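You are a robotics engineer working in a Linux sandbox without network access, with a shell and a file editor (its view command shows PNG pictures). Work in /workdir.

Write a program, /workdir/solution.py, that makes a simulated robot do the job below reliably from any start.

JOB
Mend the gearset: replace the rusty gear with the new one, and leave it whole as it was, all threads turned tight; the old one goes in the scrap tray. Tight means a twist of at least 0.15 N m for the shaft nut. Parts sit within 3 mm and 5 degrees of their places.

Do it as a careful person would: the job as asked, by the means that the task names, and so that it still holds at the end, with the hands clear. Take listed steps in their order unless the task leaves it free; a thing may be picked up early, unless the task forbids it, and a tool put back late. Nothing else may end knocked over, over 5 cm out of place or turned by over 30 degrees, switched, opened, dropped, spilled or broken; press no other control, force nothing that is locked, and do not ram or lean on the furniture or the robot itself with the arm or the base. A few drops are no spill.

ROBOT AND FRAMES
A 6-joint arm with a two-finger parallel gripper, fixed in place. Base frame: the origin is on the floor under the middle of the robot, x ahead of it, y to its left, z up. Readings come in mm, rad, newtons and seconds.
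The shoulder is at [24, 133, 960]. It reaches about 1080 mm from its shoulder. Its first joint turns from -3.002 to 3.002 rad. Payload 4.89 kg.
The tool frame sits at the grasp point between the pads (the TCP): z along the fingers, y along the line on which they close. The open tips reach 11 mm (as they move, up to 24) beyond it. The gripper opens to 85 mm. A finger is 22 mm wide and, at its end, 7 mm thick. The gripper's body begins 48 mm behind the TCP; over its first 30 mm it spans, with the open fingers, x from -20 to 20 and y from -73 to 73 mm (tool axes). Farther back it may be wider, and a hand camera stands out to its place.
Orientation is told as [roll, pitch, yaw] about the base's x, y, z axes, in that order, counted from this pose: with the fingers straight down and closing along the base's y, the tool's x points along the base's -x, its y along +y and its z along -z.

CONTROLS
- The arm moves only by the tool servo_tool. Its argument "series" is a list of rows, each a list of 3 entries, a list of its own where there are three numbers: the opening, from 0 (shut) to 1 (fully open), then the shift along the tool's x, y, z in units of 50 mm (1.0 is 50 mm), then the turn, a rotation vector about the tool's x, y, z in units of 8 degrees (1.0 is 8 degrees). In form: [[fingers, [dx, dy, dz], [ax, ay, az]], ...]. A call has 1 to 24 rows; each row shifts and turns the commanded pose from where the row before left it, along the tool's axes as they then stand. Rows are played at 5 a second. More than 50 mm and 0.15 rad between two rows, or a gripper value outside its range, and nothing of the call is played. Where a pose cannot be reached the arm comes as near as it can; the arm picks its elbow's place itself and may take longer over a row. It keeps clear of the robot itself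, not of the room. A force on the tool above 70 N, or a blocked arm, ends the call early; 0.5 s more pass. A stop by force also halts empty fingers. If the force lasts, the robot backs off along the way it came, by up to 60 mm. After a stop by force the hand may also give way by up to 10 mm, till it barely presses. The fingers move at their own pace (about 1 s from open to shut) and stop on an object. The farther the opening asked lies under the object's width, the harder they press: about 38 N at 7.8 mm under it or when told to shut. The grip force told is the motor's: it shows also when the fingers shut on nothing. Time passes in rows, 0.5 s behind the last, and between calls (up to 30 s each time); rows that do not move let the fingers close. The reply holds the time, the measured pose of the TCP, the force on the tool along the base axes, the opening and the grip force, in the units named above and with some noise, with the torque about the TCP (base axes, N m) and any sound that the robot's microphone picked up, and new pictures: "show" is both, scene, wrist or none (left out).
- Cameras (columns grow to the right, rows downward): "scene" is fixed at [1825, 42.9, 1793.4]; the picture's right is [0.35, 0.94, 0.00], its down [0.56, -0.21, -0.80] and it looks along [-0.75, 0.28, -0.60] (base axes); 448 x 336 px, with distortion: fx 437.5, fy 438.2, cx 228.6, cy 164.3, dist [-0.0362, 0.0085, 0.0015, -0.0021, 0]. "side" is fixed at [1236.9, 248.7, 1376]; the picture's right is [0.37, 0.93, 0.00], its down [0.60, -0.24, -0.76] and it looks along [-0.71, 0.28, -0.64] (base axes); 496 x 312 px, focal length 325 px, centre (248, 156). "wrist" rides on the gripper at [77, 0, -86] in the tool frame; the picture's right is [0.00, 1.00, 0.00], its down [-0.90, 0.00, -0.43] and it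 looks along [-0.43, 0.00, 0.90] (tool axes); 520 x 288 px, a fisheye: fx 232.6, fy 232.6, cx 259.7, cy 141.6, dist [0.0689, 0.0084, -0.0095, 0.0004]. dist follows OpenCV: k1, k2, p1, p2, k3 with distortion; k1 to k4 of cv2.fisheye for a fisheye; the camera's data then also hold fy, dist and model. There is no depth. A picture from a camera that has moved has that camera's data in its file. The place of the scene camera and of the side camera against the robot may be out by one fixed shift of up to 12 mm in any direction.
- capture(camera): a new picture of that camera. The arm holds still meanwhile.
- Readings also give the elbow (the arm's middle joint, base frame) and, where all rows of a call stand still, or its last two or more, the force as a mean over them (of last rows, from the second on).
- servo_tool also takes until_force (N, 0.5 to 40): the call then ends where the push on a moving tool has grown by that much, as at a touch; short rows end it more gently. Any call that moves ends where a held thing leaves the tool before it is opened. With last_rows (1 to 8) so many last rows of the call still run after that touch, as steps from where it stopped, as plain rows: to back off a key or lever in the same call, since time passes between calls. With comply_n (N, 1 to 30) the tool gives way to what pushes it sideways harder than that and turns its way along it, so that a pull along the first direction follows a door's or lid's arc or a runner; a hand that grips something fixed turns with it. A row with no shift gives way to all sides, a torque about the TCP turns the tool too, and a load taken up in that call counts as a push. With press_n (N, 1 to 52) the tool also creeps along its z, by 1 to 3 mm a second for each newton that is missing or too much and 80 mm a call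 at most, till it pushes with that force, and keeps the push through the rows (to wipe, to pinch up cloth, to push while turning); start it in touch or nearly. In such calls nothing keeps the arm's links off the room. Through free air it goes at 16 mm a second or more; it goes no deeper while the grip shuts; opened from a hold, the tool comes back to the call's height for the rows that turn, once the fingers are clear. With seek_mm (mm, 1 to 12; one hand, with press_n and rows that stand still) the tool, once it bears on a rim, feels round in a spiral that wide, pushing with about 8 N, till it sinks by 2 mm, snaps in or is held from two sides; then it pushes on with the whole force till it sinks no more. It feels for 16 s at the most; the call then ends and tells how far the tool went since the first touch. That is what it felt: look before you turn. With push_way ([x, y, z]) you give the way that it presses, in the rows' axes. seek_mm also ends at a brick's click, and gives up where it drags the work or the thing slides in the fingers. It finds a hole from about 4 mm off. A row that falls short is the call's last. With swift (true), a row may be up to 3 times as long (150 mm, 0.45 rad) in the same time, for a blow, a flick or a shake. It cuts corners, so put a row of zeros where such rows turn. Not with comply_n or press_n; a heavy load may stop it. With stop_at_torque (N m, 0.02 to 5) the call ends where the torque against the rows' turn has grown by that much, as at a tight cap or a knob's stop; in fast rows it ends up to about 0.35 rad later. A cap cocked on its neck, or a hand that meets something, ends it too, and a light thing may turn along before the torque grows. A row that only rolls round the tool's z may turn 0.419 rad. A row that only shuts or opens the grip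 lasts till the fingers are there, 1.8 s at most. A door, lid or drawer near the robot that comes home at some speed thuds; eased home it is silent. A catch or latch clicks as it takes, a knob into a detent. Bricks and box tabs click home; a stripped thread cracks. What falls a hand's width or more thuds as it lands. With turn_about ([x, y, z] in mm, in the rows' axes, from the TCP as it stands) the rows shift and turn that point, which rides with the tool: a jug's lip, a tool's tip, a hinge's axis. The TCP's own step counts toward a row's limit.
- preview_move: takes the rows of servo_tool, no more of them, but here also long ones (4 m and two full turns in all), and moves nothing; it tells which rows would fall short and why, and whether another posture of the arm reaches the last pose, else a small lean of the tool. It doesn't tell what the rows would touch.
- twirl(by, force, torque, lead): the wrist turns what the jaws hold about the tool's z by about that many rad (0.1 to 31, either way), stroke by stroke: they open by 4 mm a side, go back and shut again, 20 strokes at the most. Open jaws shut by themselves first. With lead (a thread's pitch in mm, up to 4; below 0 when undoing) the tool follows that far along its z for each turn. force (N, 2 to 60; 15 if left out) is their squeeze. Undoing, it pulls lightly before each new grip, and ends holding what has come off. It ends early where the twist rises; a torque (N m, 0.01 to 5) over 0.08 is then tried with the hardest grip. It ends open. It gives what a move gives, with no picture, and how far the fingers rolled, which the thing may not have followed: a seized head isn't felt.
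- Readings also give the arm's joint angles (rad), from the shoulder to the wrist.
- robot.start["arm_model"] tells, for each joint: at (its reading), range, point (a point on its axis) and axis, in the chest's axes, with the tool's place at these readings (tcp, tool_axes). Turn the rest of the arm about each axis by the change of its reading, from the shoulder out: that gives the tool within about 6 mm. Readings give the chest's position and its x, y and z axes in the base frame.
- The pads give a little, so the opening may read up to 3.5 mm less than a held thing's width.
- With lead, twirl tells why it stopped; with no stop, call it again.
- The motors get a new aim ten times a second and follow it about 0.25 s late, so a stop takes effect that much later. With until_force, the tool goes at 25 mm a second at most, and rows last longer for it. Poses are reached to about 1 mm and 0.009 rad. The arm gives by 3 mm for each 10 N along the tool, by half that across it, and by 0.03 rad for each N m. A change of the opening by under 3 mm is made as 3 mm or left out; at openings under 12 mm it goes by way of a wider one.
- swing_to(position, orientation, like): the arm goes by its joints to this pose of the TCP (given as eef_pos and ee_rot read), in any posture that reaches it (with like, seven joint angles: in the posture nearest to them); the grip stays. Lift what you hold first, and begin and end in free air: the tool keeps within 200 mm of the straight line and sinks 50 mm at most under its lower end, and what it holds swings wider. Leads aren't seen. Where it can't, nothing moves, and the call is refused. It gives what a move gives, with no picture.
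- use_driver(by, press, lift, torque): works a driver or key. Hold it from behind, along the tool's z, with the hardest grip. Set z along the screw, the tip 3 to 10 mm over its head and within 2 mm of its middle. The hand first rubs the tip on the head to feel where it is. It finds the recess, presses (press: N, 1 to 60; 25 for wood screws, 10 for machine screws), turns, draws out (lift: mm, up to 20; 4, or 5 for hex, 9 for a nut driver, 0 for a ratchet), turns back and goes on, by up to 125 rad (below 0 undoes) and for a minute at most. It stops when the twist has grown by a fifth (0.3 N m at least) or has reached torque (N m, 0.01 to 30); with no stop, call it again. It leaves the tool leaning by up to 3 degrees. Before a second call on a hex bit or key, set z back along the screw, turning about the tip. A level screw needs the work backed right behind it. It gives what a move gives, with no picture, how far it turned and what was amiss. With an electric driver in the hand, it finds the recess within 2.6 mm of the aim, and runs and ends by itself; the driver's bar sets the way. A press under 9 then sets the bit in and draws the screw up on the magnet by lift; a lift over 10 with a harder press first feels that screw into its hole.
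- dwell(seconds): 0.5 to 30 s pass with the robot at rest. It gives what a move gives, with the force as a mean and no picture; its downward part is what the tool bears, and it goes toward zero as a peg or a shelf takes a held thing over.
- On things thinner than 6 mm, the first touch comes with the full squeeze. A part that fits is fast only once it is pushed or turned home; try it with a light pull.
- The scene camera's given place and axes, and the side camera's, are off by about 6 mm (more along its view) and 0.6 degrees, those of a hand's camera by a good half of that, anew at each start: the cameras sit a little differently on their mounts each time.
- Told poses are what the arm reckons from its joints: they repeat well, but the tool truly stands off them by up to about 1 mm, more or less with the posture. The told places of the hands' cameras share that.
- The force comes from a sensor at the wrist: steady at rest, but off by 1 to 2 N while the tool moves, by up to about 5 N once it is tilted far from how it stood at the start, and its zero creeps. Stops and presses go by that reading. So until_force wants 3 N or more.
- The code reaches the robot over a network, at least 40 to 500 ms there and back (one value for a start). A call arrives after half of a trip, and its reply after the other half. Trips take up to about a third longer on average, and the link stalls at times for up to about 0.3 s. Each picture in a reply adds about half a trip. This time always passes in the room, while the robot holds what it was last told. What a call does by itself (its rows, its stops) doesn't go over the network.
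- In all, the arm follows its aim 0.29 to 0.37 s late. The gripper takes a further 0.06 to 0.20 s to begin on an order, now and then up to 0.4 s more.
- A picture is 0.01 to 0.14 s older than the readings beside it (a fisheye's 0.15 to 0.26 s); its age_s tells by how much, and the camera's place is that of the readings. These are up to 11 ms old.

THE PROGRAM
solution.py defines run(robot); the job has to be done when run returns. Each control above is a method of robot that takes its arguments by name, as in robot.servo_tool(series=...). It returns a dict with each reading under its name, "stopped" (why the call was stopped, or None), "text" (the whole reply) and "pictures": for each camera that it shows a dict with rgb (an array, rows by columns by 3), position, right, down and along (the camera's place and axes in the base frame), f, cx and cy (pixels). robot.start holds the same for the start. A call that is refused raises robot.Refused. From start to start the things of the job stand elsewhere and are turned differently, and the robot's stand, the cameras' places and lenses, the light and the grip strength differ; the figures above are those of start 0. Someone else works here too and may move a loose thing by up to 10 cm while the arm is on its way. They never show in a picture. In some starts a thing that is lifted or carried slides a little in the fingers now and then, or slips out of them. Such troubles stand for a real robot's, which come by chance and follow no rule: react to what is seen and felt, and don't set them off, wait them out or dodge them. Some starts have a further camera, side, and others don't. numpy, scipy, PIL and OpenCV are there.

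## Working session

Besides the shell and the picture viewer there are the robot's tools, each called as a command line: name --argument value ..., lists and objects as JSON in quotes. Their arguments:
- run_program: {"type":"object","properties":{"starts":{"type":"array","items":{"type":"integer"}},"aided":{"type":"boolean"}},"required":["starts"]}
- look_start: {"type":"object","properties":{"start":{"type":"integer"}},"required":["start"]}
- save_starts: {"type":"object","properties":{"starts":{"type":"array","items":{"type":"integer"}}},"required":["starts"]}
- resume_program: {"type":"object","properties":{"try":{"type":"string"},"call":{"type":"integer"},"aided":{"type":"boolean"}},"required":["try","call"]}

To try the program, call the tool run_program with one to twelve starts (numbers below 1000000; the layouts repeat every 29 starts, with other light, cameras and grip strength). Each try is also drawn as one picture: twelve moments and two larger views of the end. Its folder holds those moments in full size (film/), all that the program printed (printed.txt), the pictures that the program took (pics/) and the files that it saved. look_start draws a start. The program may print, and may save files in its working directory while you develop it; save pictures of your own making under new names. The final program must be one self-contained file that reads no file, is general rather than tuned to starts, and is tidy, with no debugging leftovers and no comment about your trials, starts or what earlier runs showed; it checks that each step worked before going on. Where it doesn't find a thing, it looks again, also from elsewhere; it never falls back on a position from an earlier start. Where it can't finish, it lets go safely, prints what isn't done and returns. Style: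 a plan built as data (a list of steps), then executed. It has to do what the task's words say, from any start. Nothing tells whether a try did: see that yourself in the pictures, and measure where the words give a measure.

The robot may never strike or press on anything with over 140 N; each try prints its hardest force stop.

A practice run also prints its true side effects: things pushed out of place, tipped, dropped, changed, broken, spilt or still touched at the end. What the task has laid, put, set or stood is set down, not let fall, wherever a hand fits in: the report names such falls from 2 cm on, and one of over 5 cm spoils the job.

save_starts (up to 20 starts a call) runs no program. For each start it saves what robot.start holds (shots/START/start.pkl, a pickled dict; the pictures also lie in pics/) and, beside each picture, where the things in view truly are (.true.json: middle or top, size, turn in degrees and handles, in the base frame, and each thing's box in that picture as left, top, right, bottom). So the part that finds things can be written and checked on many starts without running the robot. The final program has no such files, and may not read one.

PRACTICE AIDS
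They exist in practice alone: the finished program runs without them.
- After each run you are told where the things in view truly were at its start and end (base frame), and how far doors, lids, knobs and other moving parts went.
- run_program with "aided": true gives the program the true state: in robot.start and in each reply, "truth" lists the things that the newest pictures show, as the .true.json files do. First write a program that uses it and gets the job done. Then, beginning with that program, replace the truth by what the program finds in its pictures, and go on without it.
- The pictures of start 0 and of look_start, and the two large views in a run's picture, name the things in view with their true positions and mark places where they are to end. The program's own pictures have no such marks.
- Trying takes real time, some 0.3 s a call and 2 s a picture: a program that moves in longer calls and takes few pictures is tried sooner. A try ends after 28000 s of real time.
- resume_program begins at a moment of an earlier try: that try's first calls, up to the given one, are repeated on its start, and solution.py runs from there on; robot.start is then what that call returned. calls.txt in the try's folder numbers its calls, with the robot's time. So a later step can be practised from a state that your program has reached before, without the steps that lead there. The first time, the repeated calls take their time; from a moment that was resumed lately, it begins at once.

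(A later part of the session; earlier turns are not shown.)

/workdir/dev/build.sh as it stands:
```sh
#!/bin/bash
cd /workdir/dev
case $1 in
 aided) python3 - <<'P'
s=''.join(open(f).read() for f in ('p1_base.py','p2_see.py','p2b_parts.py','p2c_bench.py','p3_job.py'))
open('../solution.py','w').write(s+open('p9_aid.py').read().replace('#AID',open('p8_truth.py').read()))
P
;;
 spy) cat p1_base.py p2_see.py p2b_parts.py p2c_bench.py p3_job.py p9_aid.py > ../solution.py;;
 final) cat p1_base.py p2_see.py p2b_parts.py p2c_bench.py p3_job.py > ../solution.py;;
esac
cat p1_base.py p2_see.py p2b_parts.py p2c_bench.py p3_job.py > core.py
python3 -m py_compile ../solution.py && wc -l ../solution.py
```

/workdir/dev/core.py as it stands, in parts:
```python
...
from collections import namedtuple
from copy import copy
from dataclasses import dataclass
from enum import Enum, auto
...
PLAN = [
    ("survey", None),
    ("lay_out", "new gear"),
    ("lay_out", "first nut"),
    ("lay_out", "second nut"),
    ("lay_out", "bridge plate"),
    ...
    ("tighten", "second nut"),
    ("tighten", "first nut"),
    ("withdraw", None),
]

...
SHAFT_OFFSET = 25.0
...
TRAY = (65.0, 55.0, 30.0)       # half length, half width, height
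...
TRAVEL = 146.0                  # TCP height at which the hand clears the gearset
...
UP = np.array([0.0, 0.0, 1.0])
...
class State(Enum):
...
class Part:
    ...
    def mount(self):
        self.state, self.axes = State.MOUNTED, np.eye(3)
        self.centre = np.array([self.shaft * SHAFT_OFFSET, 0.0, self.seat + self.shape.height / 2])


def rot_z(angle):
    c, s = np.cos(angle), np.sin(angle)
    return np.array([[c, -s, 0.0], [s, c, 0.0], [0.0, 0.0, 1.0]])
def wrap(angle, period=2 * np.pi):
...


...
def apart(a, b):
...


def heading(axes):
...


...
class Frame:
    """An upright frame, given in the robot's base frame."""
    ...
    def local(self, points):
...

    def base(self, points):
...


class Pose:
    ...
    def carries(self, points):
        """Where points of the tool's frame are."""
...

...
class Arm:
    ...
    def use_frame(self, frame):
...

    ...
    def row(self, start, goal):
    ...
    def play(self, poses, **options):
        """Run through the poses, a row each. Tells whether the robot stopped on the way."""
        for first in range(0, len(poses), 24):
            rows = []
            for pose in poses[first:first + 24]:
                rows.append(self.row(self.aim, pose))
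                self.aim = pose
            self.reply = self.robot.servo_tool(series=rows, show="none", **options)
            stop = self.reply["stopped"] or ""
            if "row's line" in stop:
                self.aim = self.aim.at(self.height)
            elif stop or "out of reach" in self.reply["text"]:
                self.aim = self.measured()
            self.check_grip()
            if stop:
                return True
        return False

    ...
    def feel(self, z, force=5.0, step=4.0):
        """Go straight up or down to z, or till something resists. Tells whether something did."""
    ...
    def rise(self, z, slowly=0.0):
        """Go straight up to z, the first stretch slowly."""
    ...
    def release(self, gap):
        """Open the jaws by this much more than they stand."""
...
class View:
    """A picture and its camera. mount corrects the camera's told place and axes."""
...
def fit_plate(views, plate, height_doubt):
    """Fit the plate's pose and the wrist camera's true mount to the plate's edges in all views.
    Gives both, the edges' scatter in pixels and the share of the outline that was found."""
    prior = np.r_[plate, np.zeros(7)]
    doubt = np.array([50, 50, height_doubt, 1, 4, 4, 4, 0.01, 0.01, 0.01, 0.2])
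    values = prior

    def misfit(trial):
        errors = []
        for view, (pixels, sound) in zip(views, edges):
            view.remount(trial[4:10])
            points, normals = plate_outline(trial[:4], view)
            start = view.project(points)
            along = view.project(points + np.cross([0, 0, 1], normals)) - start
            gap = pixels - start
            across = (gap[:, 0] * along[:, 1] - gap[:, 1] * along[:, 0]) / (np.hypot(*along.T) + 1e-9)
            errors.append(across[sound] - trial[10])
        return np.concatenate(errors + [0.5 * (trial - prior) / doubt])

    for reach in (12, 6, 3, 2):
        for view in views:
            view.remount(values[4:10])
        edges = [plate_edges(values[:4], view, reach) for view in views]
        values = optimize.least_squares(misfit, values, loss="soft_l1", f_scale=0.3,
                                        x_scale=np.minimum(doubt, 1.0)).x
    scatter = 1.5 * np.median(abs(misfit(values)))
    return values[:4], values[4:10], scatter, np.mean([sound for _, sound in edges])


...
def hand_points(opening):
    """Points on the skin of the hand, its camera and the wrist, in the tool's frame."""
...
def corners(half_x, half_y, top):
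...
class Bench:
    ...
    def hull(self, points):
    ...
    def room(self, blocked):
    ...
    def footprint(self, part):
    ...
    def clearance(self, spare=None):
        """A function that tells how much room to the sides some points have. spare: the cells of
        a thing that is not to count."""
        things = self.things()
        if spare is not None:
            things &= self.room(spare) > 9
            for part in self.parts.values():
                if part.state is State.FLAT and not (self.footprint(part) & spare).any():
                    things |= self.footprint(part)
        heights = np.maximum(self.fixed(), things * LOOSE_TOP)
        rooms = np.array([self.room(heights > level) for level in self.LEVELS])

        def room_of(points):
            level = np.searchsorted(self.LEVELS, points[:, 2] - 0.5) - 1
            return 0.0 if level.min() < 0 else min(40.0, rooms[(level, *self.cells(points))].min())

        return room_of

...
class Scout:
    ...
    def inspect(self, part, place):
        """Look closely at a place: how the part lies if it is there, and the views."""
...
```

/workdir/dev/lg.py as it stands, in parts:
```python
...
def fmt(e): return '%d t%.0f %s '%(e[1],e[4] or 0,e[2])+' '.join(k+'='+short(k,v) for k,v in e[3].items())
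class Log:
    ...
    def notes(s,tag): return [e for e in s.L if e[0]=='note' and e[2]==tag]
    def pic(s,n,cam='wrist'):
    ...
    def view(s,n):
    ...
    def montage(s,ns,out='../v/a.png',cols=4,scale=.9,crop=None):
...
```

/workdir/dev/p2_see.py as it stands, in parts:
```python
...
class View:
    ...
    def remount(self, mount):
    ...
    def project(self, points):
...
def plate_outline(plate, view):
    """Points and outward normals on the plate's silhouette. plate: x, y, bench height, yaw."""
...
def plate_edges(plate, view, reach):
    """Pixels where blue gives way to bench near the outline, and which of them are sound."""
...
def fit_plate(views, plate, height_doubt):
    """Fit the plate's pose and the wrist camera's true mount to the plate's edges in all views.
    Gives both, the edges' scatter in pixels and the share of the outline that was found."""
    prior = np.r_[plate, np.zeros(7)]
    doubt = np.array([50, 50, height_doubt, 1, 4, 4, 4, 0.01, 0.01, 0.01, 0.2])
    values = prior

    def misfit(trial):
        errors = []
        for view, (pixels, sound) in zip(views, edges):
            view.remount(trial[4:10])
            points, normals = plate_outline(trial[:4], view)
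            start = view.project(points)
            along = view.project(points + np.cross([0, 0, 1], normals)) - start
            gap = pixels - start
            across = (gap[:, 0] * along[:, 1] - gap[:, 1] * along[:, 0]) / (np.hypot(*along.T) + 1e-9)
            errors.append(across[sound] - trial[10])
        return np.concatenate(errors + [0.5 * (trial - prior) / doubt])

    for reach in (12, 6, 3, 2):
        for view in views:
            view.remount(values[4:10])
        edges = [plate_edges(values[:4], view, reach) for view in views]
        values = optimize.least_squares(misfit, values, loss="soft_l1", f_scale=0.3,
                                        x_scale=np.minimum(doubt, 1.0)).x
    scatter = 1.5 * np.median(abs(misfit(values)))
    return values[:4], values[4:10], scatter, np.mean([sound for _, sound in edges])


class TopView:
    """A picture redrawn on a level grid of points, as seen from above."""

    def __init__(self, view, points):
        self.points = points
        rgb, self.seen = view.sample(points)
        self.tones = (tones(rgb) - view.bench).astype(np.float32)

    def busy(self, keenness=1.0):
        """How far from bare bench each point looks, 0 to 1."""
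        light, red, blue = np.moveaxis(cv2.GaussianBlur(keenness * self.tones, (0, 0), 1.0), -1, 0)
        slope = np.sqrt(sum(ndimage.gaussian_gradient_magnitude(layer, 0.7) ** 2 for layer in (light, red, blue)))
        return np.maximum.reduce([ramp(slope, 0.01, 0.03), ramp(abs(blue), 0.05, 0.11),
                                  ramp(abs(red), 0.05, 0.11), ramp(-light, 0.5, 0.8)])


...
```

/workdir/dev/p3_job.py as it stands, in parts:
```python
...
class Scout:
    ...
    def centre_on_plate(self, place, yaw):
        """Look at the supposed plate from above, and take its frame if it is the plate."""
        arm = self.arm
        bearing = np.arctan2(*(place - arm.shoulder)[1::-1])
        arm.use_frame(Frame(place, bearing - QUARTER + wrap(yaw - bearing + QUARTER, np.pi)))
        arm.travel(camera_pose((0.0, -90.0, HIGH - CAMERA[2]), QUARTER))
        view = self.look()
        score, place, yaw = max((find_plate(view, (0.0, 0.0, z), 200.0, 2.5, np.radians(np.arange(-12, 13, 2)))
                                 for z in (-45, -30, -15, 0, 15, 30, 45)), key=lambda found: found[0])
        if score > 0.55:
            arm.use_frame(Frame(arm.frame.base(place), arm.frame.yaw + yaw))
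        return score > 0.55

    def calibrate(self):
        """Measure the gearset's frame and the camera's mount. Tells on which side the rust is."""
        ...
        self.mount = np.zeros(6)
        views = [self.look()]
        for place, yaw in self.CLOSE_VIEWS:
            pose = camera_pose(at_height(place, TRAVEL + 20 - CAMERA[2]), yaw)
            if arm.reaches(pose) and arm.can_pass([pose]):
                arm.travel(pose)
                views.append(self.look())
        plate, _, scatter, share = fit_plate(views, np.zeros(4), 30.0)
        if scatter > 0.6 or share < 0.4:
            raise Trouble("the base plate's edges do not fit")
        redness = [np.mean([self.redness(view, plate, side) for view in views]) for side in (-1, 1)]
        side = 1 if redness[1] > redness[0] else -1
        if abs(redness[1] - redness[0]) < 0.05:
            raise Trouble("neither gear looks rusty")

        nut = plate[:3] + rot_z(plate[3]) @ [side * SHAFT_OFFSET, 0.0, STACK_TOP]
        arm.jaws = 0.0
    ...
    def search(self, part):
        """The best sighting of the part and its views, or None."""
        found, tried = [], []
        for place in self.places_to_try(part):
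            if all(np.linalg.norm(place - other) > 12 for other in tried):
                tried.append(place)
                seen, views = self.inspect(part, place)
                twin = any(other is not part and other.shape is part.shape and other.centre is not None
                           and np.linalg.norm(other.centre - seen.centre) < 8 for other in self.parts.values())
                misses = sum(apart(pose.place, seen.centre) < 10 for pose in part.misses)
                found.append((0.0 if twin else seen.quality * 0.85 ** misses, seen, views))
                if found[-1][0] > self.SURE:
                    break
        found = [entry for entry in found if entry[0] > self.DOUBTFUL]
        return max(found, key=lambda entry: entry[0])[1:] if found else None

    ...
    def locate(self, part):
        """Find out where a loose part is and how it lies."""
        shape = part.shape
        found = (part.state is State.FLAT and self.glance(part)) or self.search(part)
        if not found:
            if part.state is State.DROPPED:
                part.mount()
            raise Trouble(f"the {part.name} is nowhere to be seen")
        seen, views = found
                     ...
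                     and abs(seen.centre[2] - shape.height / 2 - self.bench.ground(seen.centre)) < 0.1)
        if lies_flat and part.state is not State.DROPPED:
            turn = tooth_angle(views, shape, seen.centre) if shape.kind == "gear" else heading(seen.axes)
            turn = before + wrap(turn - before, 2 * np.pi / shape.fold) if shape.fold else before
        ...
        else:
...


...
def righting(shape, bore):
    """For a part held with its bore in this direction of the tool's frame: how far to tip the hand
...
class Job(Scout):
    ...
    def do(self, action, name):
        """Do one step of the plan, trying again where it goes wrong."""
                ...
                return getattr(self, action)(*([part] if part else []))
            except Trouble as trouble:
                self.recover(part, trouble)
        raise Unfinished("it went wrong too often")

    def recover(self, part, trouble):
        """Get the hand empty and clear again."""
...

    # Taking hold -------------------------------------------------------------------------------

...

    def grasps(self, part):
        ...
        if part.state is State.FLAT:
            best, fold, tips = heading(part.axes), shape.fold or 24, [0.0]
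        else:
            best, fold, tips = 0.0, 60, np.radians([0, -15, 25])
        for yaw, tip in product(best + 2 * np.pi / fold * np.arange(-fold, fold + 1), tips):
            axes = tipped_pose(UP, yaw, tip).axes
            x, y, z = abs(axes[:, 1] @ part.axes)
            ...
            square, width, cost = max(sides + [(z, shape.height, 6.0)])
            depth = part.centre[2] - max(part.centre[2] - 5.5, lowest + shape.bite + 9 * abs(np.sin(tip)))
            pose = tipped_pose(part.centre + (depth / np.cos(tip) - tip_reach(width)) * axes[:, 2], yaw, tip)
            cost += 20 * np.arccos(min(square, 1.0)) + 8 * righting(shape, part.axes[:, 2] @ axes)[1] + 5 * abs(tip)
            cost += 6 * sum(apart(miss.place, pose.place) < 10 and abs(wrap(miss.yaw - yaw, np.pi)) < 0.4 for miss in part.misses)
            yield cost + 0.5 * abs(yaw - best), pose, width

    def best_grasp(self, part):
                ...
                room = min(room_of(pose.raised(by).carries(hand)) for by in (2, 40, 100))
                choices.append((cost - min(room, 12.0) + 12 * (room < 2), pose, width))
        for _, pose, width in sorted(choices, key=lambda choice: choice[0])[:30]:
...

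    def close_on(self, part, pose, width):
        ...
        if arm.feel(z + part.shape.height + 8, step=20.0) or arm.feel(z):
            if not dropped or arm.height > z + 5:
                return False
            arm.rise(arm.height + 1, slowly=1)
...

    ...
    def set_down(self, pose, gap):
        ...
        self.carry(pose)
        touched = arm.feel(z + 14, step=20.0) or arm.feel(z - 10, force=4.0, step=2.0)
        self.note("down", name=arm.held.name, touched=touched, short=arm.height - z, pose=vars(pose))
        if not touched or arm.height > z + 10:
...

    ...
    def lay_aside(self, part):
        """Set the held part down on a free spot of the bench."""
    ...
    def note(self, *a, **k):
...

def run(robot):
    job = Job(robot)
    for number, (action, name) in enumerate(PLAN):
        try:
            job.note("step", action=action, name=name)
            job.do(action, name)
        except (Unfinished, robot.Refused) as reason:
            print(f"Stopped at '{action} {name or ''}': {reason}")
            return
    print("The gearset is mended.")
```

```bash
cd /workdir/dev && cat > cal2.py <<'E'
from lg import *
import sys,time
np.set_printoptions(precision=2,suppress=True,linewidth=220)
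g=Log('018_start64')
ns=[4,7,10,13,16,19,22]
T=Frame([540,540,720.],0)
for off,yaw in (([7.8,2.6,-15.4],0),([7.8,2.6,-15.4],0.03),([12,8,-15],0),([0,0,0],0)):
    F=Frame(T.base(off),yaw)
    views=[]
    for n in ns:
        v=View(g.pic(n),F); v.usable[int(v.usable.shape[0]*.8):]=0; views.append(v)
    p,m,sc,sh=fit_plate(views,np.zeros(4),30.)
    print('  ',off,T.local(F.base(p[:3])),round(p[3]+yaw,4),m[:3],m[3:]*1000,round(sc,2),round(sh,2))
    p[2]=718.5-F.origin[2]
    p,m,sc,sh=fit_plate(views,p,.01)
    print('     ',T.local(F.base(p[:3])),round(p[3]+yaw,4),m[:3],m[3:]*1000,round(sc,2),round(sh,2))
print(g.calib['mount'][:3],g.calib['mount'][3:]*1000)
for n in ns:
    print(n,g.looks[n]['pose']['place'],g.looks[n]['opening'], (g.view(n).usable.sum(1)>0).sum())
g.montage(ns,'../v/a.png',cols=3,scale=.8)
E
python3 cal2.py
```

```text
   [7.8, 2.6, -15.4] [-1.19 -0.3   0.07] 0.002 [ 4.28 -1.24 -2.79] [-7.91  5.16  7.05] 0.18 0.92
      [-1.29 -0.35 -1.5 ] 0.0024 [ 1.98 -2.27 -0.3 ] [-7.94  4.53  6.76] 0.14 0.47
   [7.8, 2.6, -15.4] [-1.19 -0.3  -0.13] 0.002 [ 4.29 -1.31 -2.61] [-7.84  5.14  7.06] 0.18 0.92
      [-1.29 -0.35 -1.5 ] 0.0024 [ 1.67 -2.24 -0.33] [-7.88  4.47  6.74] 0.15 0.47
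   [12, 8, -15] [ 5.53  6.44 -3.29] 0.0019 [-2.33  3.45  3.19] [-7.76  5.02  6.76] 0.18 0.61
      [-1.2  -0.31 -1.5 ] 0.002 [ 4.3  -1.9  -1.37] [-7.83  5.1   7.06] 0.18 0.92
   [0, 0, 0] [-1.19 -0.3   0.54] 0.002 [ 4.28 -1.03 -3.21] [-7.85  5.19  7.05] 0.19 0.92
      [-1.2  -0.31 -1.5 ] 0.002 [ 4.3  -1.87 -1.37] [-7.73  5.09  7.03] 0.18 0.92
[ 2.84 -2.36  0.15] [-7.77  3.94  6.49]
4 [-33.    9.8 335.2] 85.1 181
7 [  0.3  32.1 165.6] 85.1 181
10 [ 80.1  31.7 165.7] 85.1 181
13 [-80.3  31.9 165.6] 85.1 180
16 [ -3.   -0.  165.8] 85.1 171
19 [ -3.2 -59.8 166. ] 85.1 171
22 [  0.4 -31.9 165.9] 85.1 191
```

View /workdir/v/a.png

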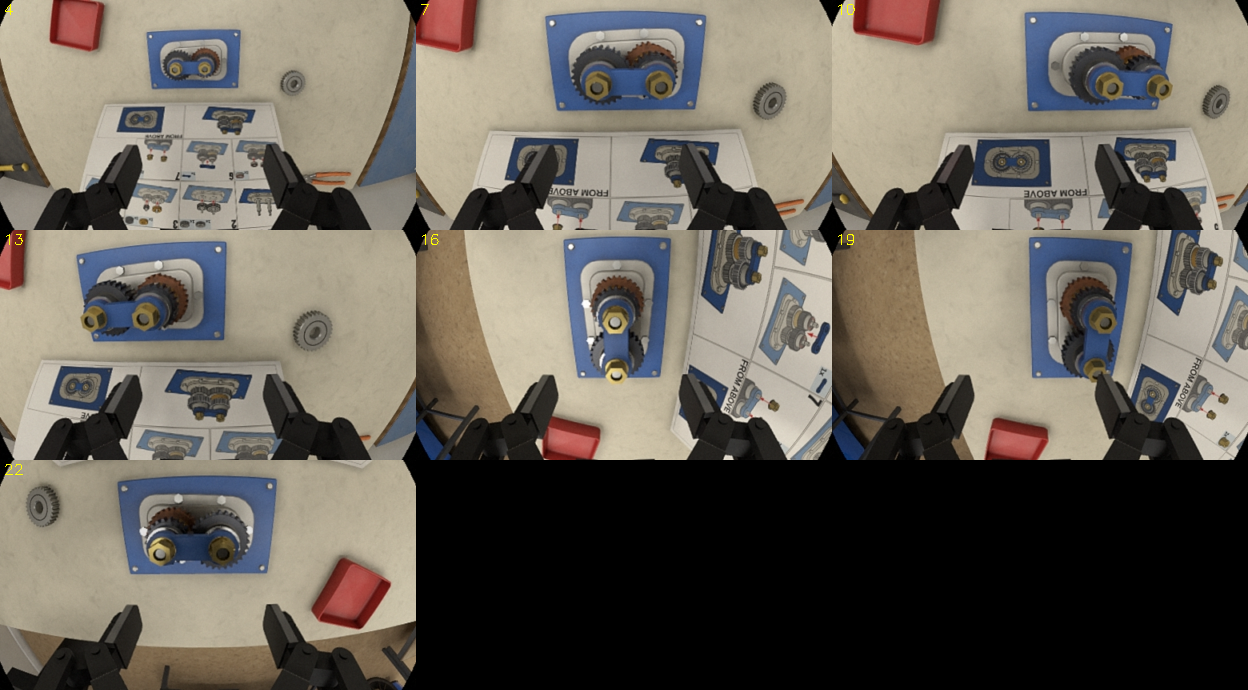

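```bash
cd /workdir/dev && cat > cal3.py <<'E'
from lg import *
import core,inspect
np.set_printoptions(precision=2,suppress=True,linewidth=220)
src=inspect.getsource(core.fit_plate).replace("values = optimize.least_squares(","res = optimize.least_squares(").replace("x_scale=np.minimum(doubt, 1.0)).x","x_scale=np.minimum(doubt, 1.0)); values=res.x; print(reach,res.status,res.nfev,round(res.cost,1),values[:7],values[10],[round(s.mean(),2) for _,s in edges])")
exec(src,core.__dict__)
g=Log('018_start64')
ns=[4,7,10,13,16,19,22]
T=Frame([540,540,720.],0)
for off,yaw in (([7.8,2.6,-15.4],0),([12,8,-15],0)):
    F=Frame(T.base(off),yaw)
    views=[]
    for n in ns:
        v=View(g.pic(n),F); v.usable[int(v.usable.shape[0]*.8):]=0; views.append(v)
    p,m,sc,sh=core.fit_plate(views,np.zeros(4),30.)
    p[2]=718.5-F.origin[2]
    p,m,sc,sh=core.fit_plate(views,p,.01)
    print()
E
python3 cal3.py
```

```text
12 2 15 32.8 [-8.95 -2.94 13.84  0.    4.26 -1.84 -1.84] -0.3599489540763084 [np.float64(0.42), np.float64(1.0), np.float64(0.9), np.float64(0.89), np.float64(0.86), np.float64(0.89), np.float64(0.74)]
6 3 12 17.5 [-9.   -2.9  14.38  0.    4.26 -1.57 -1.89] -0.29428513894256475 [np.float64(0.62), np.float64(1.0), np.float64(0.9), np.float64(0.91), np.float64(0.79), np.float64(0.9), np.float64(1.0)]
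3 2 3 16.8 [-8.99 -2.9  14.54  0.    4.26 -1.54 -2.02] -0.29005065287232057 [np.float64(0.63), np.float64(1.0), np.float64(0.9), np.float64(0.91), np.float64(0.91), np.float64(0.9), np.float64(1.0)]
2 2 4 17.5 [-8.99 -2.9  15.47  0.    4.28 -1.24 -2.79] -0.25643562932444813 [np.float64(0.84), np.float64(1.0), np.float64(0.89), np.float64(0.9), np.float64(0.92), np.float64(0.9), np.float64(1.0)]
12 4 65 30.1 [-10.29  -2.24  13.9    0.   806.12  -0.    -0.  ] 2.6353693784264884e-22 [np.float64(0.48), np.float64(0.86), np.float64(0.82), np.float64(0.8), np.float64(0.67), np.float64(0.69), np.float64(0.99)]
6 1 20 0.0 [-8.99 -2.9  13.9   0.    0.    0.    0.  ] 0.0 [np.float64(0.0), np.float64(0.0), np.float64(0.0), np.float64(0.0), np.float64(0.0), np.float64(0.0), np.float64(0.0)]
3 3 15 6.5 [-9.08 -2.97 13.9   0.    0.16 -2.19 -0.55] -0.04600882948554354 [np.float64(0.39), np.float64(0.49), np.float64(0.5), np.float64(0.5), np.float64(0.42), np.float64(0.4), np.float64(0.5)]
2 2 7 7.1 [-9.09 -2.95 13.9   0.    1.98 -2.27 -0.3 ] 0.00015640203332600633 [np.float64(0.49), np.float64(0.5), np.float64(0.51), np.float64(0.49), np.float64(0.42), np.float64(0.39), np.float64(0.5)]

12 2 24 24.5 [-6.64 -1.85  8.65  0.   -2.24  2.03  5.26] -0.3149204647256244 [np.float64(0.61), np.float64(0.99), np.float64(0.75), np.float64(0.89), np.float64(0.01), np.float64(0.01), np.float64(0.03)]
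6 2 13 12.7 [-6.08 -1.12 11.7   0.   -2.63  4.04  3.19] -0.30737659206995477 [np.float64(0.54), np.float64(1.0), np.float64(0.9), np.float64(0.91), np.float64(0.28), np.float64(0.38), np.float64(0.01)]
3 2 7 12.0 [-6.48 -1.51 12.4   0.   -2.3   3.88  2.46] -0.2774574946240954 [np.float64(0.61), np.float64(1.0), np.float64(0.89), np.float64(0.91), np.float64(0.38), np.float64(0.38), np.float64(0.01)]
2 2 4 11.7 [-6.47 -1.56 11.71  0.   -2.33  3.45  3.19] -0.2306430354679399 [np.float64(0.83), np.float64(1.0), np.float64(0.89), np.float64(0.91), np.float64(0.38), np.float64(0.21), np.float64(0.01)]
12 2 26 24.9 [-13.02  -8.23  13.5    0.     4.28  -1.73  -1.42] -0.28897000606923784 [np.float64(0.6), np.float64(0.99), np.float64(0.91), np.float64(0.89), np.float64(0.77), np.float64(0.85), np.float64(0.75)]
6 2 5 18.0 [-13.2   -8.31  13.5    0.     4.23  -1.85  -1.43] -0.28286071698873355 [np.float64(0.68), np.float64(1.0), np.float64(0.89), np.float64(0.91), np.float64(0.79), np.float64(0.9), np.float64(1.0)]
3 3 6 16.5 [-13.19  -8.3   13.5    0.     4.23  -1.85  -1.46] -0.29515388819125876 [np.float64(0.64), np.float64(1.0), np.float64(0.89), np.float64(0.91), np.float64(0.91), np.float64(0.9), np.float64(1.0)]
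2 2 4 17.4 [-13.2   -8.31  13.5    0.     4.3   -1.9   -1.37] -0.2601564388550722 [np.float64(0.82), np.float64(1.0), np.float64(0.9), np.float64(0.9), np.float64(0.92), np.float64(0.9), np.float64(1.0)]
```

```bash
cd /workdir/dev && python3 - <<'E'
s=open('p2_see.py').read()
old=s[s.index("    prior = np.r_[plate, np.zeros(7)]"):s.index("class TopView")]
new='''    prior = np.r_[plate, np.zeros(7)]
    doubt = np.array([50, 50, height_doubt, 1, 4, 4, 4, 0.01, 0.01, 0.01, 0.2])
    units = np.minimum(doubt, [1, 1, 1, 0.01] + [1] * 7)
    values = prior

    def misfit(step):
        trial, errors = values + step * units, []
        for view, (pixels, sound) in zip(views, edges):
            view.remount(trial[4:10])
            points, normals = plate_outline(trial[:4], view)
            start = view.project(points)
            along = view.project(points + np.cross(UP, normals)) - start
            gap = pixels - start
            across = (gap[:, 0] * along[:, 1] - gap[:, 1] * along[:, 0]) / (np.hypot(*along.T) + 1e-9)
            errors.append(across[sound] - trial[10])
        return np.concatenate(errors + [0.5 * (trial - prior) / doubt])

    for reach in (16, 16, 10, 6, 3, 2):
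        for view in views:
            view.remount(values[4:10])
        edges = [plate_edges(values[:4], view, reach) for view in views]
        step = optimize.least_squares(misfit, 0 * units, bounds=(-15, 15), loss="soft_l1", f_scale=0.3).x
        values = values + step * units
    scatter = 1.5 * np.median(abs(misfit(0 * units)))
    return values[:4], values[4:10], scatter, np.mean([sound for _, sound in edges])


'''
open('p2_see.py','w').write(s.replace(old,new))
E
./build.sh aided; cat > cal1.py <<'E'
from lg import *
import sys,time
np.set_printoptions(precision=2,suppress=True,linewidth=220)
rng=np.random.default_rng(0)
for run in sorted(glob.glob('../runs/01[78]_start*')):
    g=Log(run)
    n_end=g.notes('calib')[0][1]
    ns=[n for n in g.looks if n<=n_end][-7:]
    t=[x for x in g.calls[0][4]['truth'] if 'bridge' in x['name']][0]
    T=Frame([*t['centre'][:2],720.],g.F.yaw+wrap(np.radians(t['yaw'])-g.F.yaw,np.pi))
    def vs(F,ns):
        views=[]
        for n in ns:
            v=View(g.pic(n),F); v.usable[175:]=0; views.append(v)
        return views
    out=[]
    for k in range(3):
        off=rng.uniform(-1,1,3)*[10,10,20]
        F=Frame(T.base(off),T.yaw+rng.uniform(-.03,.03))
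        p,m,sc,sh1=fit_plate(vs(F,ns[:1]),np.zeros(4),30.)
        F=Frame(F.base(p[:3]),F.yaw+p[3]); r=T.local(F.origin)
        views=vs(F,ns)
        p,m,sc,sh2=fit_plate(views,np.zeros(4),30.); z=F.base(p[:3])[2]-720
        p[2]=720-F.origin[2]
        p,m,sc,sh=fit_plate(views,p,.01)
        out.append('%s %.2f z%.1f %.2f %.2f %s'%(r.round(),sh1,z,sh2,sh,T.local(F.base(p[:3]))[:2]))
    print(run[-7:],' | '.join(out),flush=True)
E
python3 cal1.py
```

```text
1798 ../solution.py
start56 [-2.  1. -1.] 0.61 z1.6 0.84 0.84 [-0.2  -0.08] | [-2.  1. -0.] 0.61 z1.6 0.84 0.84 [-0.2  -0.08] | [-3.  1. -0.] 0.60 z1.5 0.84 0.84 [-0.2  -0.08]
start57 [-1.  1.  3.] 0.89 z7.6 0.86 0.86 [0.05 0.23] | [-1.  0.  2.] 0.91 z7.5 0.86 0.86 [0.05 0.23] | [-1. -0.  3.] 0.90 z7.6 0.86 0.86 [0.04 0.23]
start58 [-2. -3. -1.] 0.71 z2.8 0.86 0.85 [-0.71 -0.79] | [-1. -3. -2.] 0.69 z2.2 0.86 0.86 [-0.71 -0.79] | [-2. -3. -2.] 0.71 z2.5 0.85 0.86 [-0.71 -0.79]
start59 [ 0. -0. -2.] 0.88 z-4.8 0.87 0.88 [0.54 0.12] | [ 0. -0. -3.] 0.86 z-4.8 0.87 0.88 [0.54 0.12] | [ 0. -0. -3.] 0.90 z-4.7 0.88 0.87 [0.54 0.12]
start60 [-1. -5. -3.] 0.53 z6.6 0.85 0.85 [ 0.14 -0.45] | [-2. -6. -3.] 0.52 z6.7 0.85 0.85 [ 0.14 -0.45] | [-1. -6. -4.] 0.56 z7.4 0.85 0.85 [ 0.14 -0.45]
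start61 [ 3. -6.  4.] 0.72 z2.1 0.81 0.81 [ 0.6  -0.39] | [ 2. -6.  4.] 0.72 z2.2 0.81 0.81 [ 0.6  -0.39] | [ 3. -6.  5.] 0.71 z2.2 0.81 0.82 [ 0.61 -0.39]
start62 [ 2.  3. -0.] 0.63 z1.3 0.85 0.84 [ 0.59 -0.06] | [ 2.  3. -0.] 0.62 z1.3 0.85 0.85 [ 0.59 -0.06] | [ 2.  3. -0.] 0.66 z1.5 0.85 0.85 [ 0.59 -0.06]
start63 [-4.  2. -4.] 0.82 z-2.8 0.86 0.86 [-0.35 -0.23] | [-4.  2. -4.] 0.82 z-3.1 0.86 0.86 [-0.35 -0.23] | [-4.  2. -4.] 0.80 z-3.0 0.86 0.86 [-0.35 -0.24]
start64 [ 6. -0. -1.] 0.84 z0.0 0.87 0.86 [-1.19 -0.3 ] | [ 6. -0. -1.] 0.82 z0.3 0.87 0.87 [-1.2 -0.3] | [ 6. -0. -1.] 0.82 z0.1 0.87 0.87 [-1.19 -0.3 ]
start65 [ 0. -4.  4.] 0.61 z0.4 0.84 0.85 [-0.42 -0.11] | [ 1. -4.  4.] 0.58 z0.2 0.84 0.84 [-0.42 -0.11] | [ 1. -4.  4.] 0.60 z0.5 0.84 0.84 [-0.41 -0.11]
start66 [ 4.  1. -1.] 0.80 z-0.3 0.89 0.89 [0.29 0.22] | [ 4.  1. -1.] 0.82 z-0.4 0.89 0.88 [0.29 0.22] | [ 3.  1. -1.] 0.79 z-0.3 0.88 0.89 [0.29 0.22]
start67 [-3. -4.  6.] 0.75 z-6.6 0.86 0.86 [-0.02 -0.26] | [-3. -4.  6.] 0.70 z-6.7 0.87 0.86 [-0.02 -0.26] | [-5. -4.  6.] 0.71 z-6.6 0.87 0.87 [-0.02 -0.26]
start68 [-1. -2. -7.] 0.44 z-4.9 0.83 0.84 [0.08 0.26] | [-1. -2. -7.] 0.51 z-4.8 0.83 0.84 [0.08 0.26] | [-1. -3. -7.] 0.46 z-4.9 0.83 0.83 [0.08 0.26]
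start86 [ 1. -4.  3.] 0.71 z2.4 0.84 0.84 [ 0.53 -0.48] | [ 0. -4.  2.] 0.73 z2.5 0.85 0.84 [ 0.53 -0.48] | [-0. -4.  2.] 0.73 z2.5 0.84 0.84 [ 0.53 -0.48]
```

```bash
cd /workdir/dev && python3 lg.py 018_start66 | tail -40 | cut -c1-200
```

```text
59 t78 located name=new gear centre=[-231.5  -81.6    8. ] axes=bore[ 0.  0. 10.] state=FLAT quality=0.30
59 t78 step action=lay_out name=first nut
63 t85 grasp name=first nut pose=[-25.   0. 118.] yaw0 lean[0. 0.] width=19.60
77 t283 down name=first nut touched=True short=1.22 pose=[  -0.1 -127.8   28.1] yaw0 lean[-0.  0.]
82 t289 glance name=first nut place=[  -0.1 -127.8    0. ] seen=[   0.2 -126.9    6.5] tilt0 q0.53
82 t289 located name=first nut centre=[   0.2 -126.9    6.5] axes=bore[ 0.  0. 10.] state=FLAT quality=0.53
82 t289 step action=lay_out name=second nut
86 t296 grasp name=second nut pose=[ 25.   0. 118.] yaw0 lean[0. 0.] width=19.60
99 t490 drop name=second nut at=[ 54.1 -92.5  88.4] lean=[ 0.1 -0.4]
100 t492 trouble text=dropped second nut name=second nut
122 t522 inspect name=second nut place=[172.  -20.    6.5] seen=[170.2 -17.7   8.8] tilt104 q0.46
122 t522 located name=second nut centre=[170.2 -17.7   8.8] axes=bore[ 6.5  7.2 -2.4] state=DROPPED quality=0.46
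123 t522 grasp name=second nut pose=[170.2 -17.7  27.7] yaw-132 lean[ 0. -0.] width=19.60
126 t536 trouble text=the fingers did not get hold of the second nut name=second nut
150 t570 inspect name=second nut place=[170.  -20.    6.5] seen=[170.3 -17.4   9.3] tilt103 q0.48
150 t570 located name=second nut centre=[170.3 -17.4   9.3] axes=bore[ 6.4  7.4 -2.3] state=DROPPED quality=0.48
151 t570 grasp name=second nut pose=[170.3 -17.4  28.2] yaw-132 lean[ 0. -0.] width=19.60
154 t584 trouble text=the fingers did not get hold of the second nut name=second nut
178 t618 inspect name=second nut place=[170.  -20.    6.5] seen=[170.3 -17.4   9.3] tilt104 q0.47
178 t618 located name=second nut centre=[170.3 -17.4   9.3] axes=bore[ 6.5  7.2 -2.5] state=DROPPED quality=0.47
179 t618 grasp name=second nut pose=[171.9 -12.5  28.7] yaw-108 lean[-14.   5.] width=19.60
182 t631 trouble text=the fingers did not get hold of the second nut name=second nut
206 t666 inspect name=second nut place=[170.  -20.    6.5] seen=[170.  -17.4   9.5] tilt104 q0.49
206 t666 located name=second nut centre=[170.  -17.4   9.5] axes=bore[ 6.5  7.2 -2.4] state=DROPPED quality=0.49
207 t666 grasp name=second nut pose=[170.  -17.4  28.3] yaw-132 lean[ 0. -0.] width=19.60
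210 t680 trouble text=the fingers did not get hold of the second nut name=second nut
234 t714 inspect name=second nut place=[170.  -20.    6.5] seen=[170.1 -17.3   9.3] tilt104 q0.49
234 t714 located name=second nut centre=[170.1 -17.3   9.3] axes=bore[ 6.5  7.2 -2.3] state=DROPPED quality=0.49
235 t714 grasp name=second nut pose=[178.4 -13.6  28.7] yaw24 lean[-10.  23.] width=19.60
238 t726 trouble text=the fingers did not get hold of the second nut name=second nut
260 t756 inspect name=second nut place=[170.  -20.    6.5] seen=[170.4 -17.8   8.8] tilt104 q0.45
281 t780 fullsearch name=second nut
281 t780 located name=second nut centre=[170.4 -17.8   8.8] axes=bore[ 6.5  7.2 -2.5] state=DROPPED quality=0.45
282 t780 grasp name=second nut pose=[167.6 -26.5  28.4] yaw-108 lean[24. -8.] width=19.60
285 t795 trouble text=the fingers did not get hold of the second nut name=second nut
309 t830 inspect name=second nut place=[170.  -20.    6.5] seen=[170.1 -17.3   9.4] tilt103 q0.48
329 t853 fullsearch name=second nut
329 t853 located name=second nut centre=[170.1 -17.3   9.4] axes=bore[ 6.5  7.3 -2.2] state=DROPPED quality=0.48
330 t853 grasp name=second nut pose=[171.7 -12.3  28.8] yaw-108 lean[-14.   5.] width=19.60
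333 t867 trouble text=the fingers did not get hold of the second nut name=second nut
```

```bash
cd /workdir/dev && python3 lg.py 018_start66 123 126 | cut -c1-200; python3 - <<'E'
from lg import *
g=Log('018_start66')
ns=[n for n in g.looks if 100<n<=122]
print(ns,[fmt(e) for e in g.notes('tray')])
g.montage(ns,'../v/a.png',cols=3,scale=.9)
E
```

```text
123 preview every row is in reach
   # 123 t522 grasp name=second nut pose=[170.2 -17.7  27.7] yaw-132 lean[ 0. -0.] width=19.60
124 servo 6  t526 [204.7 102.1 146.3] [-0.1 -0.2  0.1] F [-0.8 -0.9  0. ] op 34.0 0.2 
125 servo 20  t531 [170.4 -17.3 145.3] [   0.     0.1 -132. ] F [-0.8  0.4  0.8] op 34.0 0.2 
126 servo 5 {'until_force': 5.0} t536 [170.3 -18.2  53.4] [   0.1    0.1 -131.8] F [-0.2  0.1  1.8] op 34.0 0.0 stopped in row 5: the force on the tool changed by as much as was aske
   # 126 t536 trouble text=the fingers did not get hold of the second nut name=second nut
[105, 108, 111, 114, 118, 122] ['46 t54 tray score=0.96 place=[227.6 -90.9  15. ] yaw=-0.38']
```

View /workdir/v/a.png

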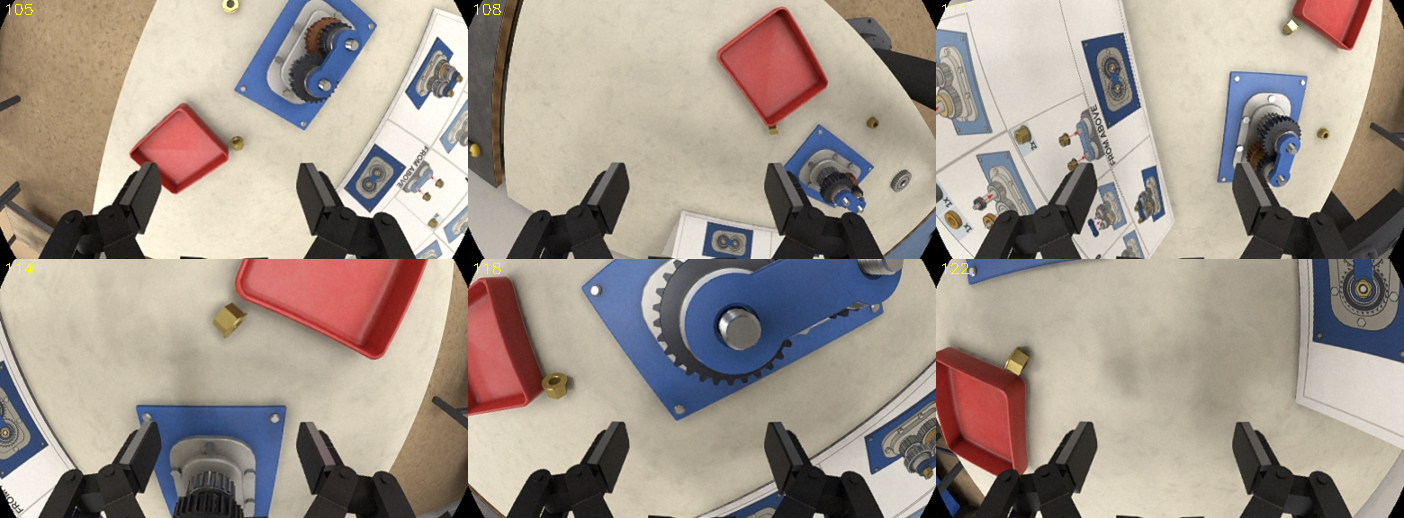

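```bash
cd /workdir/dev && mkdir -p old/c3 && cp p*.py old/c3/ && python3 - <<'E'
def sub(f,old,new):
    s=open(f).read(); assert s.count(old)==1,(f,old,s.count(old)); open(f,'w').write(s.replace(old,new))
sub('p1_base.py','''            rows = []
            for pose in poses[first:first + 24]:
                rows.append(self.row(self.aim, pose))
                self.aim = pose
            self.reply = self.robot.servo_tool(series=rows, show="none", **options)
''','''            stops = [self.aim, *poses[first:first + 24]]
            rows = [self.row(a, b) for a, b in zip(stops, stops[1:])]
            self.reply = self.robot.servo_tool(series=rows, show="none", **options)
            self.aim = stops[-1]
''')
sub('p1_base.py','from copy import copy\n','from contextlib import suppress\nfrom copy import copy\n')
sub('p1_base.py','''    ("tighten", "first nut"),
''','''    ("tighten", "first nut"),
    ("scrap", "rusty gear"),        # only a look, if it still lies in the tray
''')
sub('p2c_bench.py','''        if spare is not None:
            things &= self.room(spare) > 9
            for part in self.parts.values():
                if part.state is State.FLAT and not (self.footprint(part) & spare).any():
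                    things |= self.footprint(part)
''','''        if spare is not None:
            known = [self.footprint(part) for part in self.parts.values() if part.state is State.FLAT]
            if self.tray is not None:
                outside, inside = (self.hull(self.tray.base(corners(TRAY[0] + by, TRAY[1] + by, 0))) for by in (1, -6))
                known.append(outside & ~inside)
                things &= ~inside
            things &= self.room(spare) > 9
            for area in known:
                if (area & spare).sum() < area.sum() / 2:
                    things |= area
''')
sub('p3_job.py','''        if score > 0.55:
            arm.use_frame(Frame(arm.frame.base(place), arm.frame.yaw + yaw))
        return score > 0.55
''','''        if score > 0.55:
            plate, *_ = fit_plate([view], np.r_[place, yaw], 30.0)
            arm.use_frame(Frame(arm.frame.base(plate[:3]), arm.frame.yaw + plate[3]))
        return score > 0.55
''')
sub('p3_job.py','scatter > 0.6 or share < 0.4','scatter > 0.6 or share < 0.6')
sub('p3_job.py','''        if lies_flat and part.state is not State.DROPPED:
''','''        if lies_flat and part.state is not State.DROPPED and not part.missed_at(seen.centre):
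''')
sub('p3_job.py','''                misses = sum(apart(pose.place, seen.centre) < 10 for pose in part.misses)
                found.append((0.0 if twin else seen.quality * 0.85 ** misses, seen, views))
''','''                found.append((0.0 if twin else seen.quality * 0.85 ** len(part.missed_at(seen.centre)), seen, views))
''')
sub('p1_base.py','''        self.centre = np.array([self.shaft * SHAFT_OFFSET, 0.0, self.seat + self.shape.height / 2])
''','''        self.centre = np.array([self.shaft * SHAFT_OFFSET, 0.0, self.seat + self.shape.height / 2])

    def missed_at(self, place):
        return [pose for pose in self.misses if apart(pose.place, place) < 12]
''')
sub('p3_job.py','''            best, fold, tips = heading(part.axes), shape.fold or 24, [0.0]
        else:
            best, fold, tips = 0.0, 60, np.radians([0, -15, 25])
        for yaw, tip in product(best + 2 * np.pi / fold * np.arange(-fold, fold + 1), tips):
''','''            best, fold, manners = heading(part.axes), shape.fold or 24, [(0.0, 0.0)]
        else:
            best, fold, manners = 0.0, 60, [(0.0, 0.0), (0.0, 2.5), (-0.26, 2.5), (0.44, 4.0)]
        for yaw, (tip, lift) in product(best + 2 * np.pi / fold * np.arange(-fold, fold + 1), manners):
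''')
sub('p3_job.py','lowest + shape.bite + 9 * abs(np.sin(tip)))','lowest + shape.bite + lift)')
sub('p3_job.py','''            cost += 20 * np.arccos(min(square, 1.0)) + 8 * righting(shape, part.axes[:, 2] @ axes)[1] + 5 * abs(tip)
            cost += 6 * sum(apart(miss.place, pose.place) < 10 and abs(wrap(miss.yaw - yaw, np.pi)) < 0.4 for miss in part.misses)
            yield cost + 0.5 * abs(yaw - best), pose, width
''','''            cost += 20 * np.arccos(min(square, 1.0)) + 8 * righting(shape, part.axes[:, 2] @ axes)[1]
            cost += 10 * sum(abs(wrap(miss.yaw - yaw, np.pi)) < 0.5 for miss in part.missed_at(part.centre))
            yield cost + 3 * abs(tip) + 0.2 * lift + 0.5 * abs(yaw - best), pose, width
''')
sub('p3_job.py','12 * (room < 2)','15 * (room < 2)')
sub('p3_job.py','''        touched = arm.feel(z + 14, step=20.0) or arm.feel(z - 10, force=4.0, step=2.0)
''','''        fingers_down = z - pose.carries(hand_points(arm.opening))[:, 2].min()
        touched = arm.feel(z + 14, step=20.0) or arm.feel(fingers_down - 6, force=4.0, step=2.0)
''')
sub('p3_job.py','''            except Trouble as trouble:
                self.recover(part, trouble)
''','''            except (Trouble, self.robot.Refused) as trouble:
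                self.recover(part, trouble)
''')
sub('p3_job.py','''    # Taking hold ---''','''    def let_go(self):
        """Leave off with the hand empty. What finds no free spot is lowered onto what is under it."""
        arm, failures = self.arm, (Trouble, Unfinished, self.robot.Refused)
        with suppress(*failures):
            if arm.held is not None:
                self.lay_aside(arm.held)
        with suppress(*failures):
            if arm.held is not None:
                arm.feel(0.0)
                arm.release(12)
        with suppress(*failures):
            arm.rise(TRAVEL, slowly=10)

    # Taking hold ---''')
s=open('p3_job.py').read()
s=s[:s.index("def run(robot):")]+'''def run(robot):
    job = Job(robot)
    for number, (action, name) in enumerate(PLAN):
        try:
            job.note("step", action=action, name=name)
            job.do(action, name)
        except (Unfinished, robot.Refused) as reason:
            job.let_go()
            print(f"Stopped: {reason}. Not done:")
            for step in PLAN[number:]:
                print(" -", *filter(None, step))
            return
    print("The gearset is mended.")
'''
open('p3_job.py','w').write(s)
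E
./build.sh spy; python3 -m pyflakes core.py 2>/dev/null | head
```

```text
1775 ../solution.py
```

```bash
cd /workdir/dev && python3 - <<'E'
s=open('p3_job.py').read()
old="            if not dropped or arm.height > z + 5:\n"
assert old in s
open('p3_job.py','w').write(s.replace(old,"            if arm.height > z + (5.0 if dropped else 1.5):\n"))
E
./build.sh spy; grep -n "truth" ../solution.py | cut -c1-120
```

```text
1775 ../solution.py
1745:        s._r = r; s.start = r.start; s.Refused = r.Refused; s.n = 0; s.truth = r.start.get('truth', []); s.keep('st
1748:        if name not in ('capture', 'start'): r.pop('truth', None)
1754:            r = getattr(s._r, name)(**k); s.n += 1; s.keep(name, k, r); s.truth = r.get('truth', []) if name == 'ca
```

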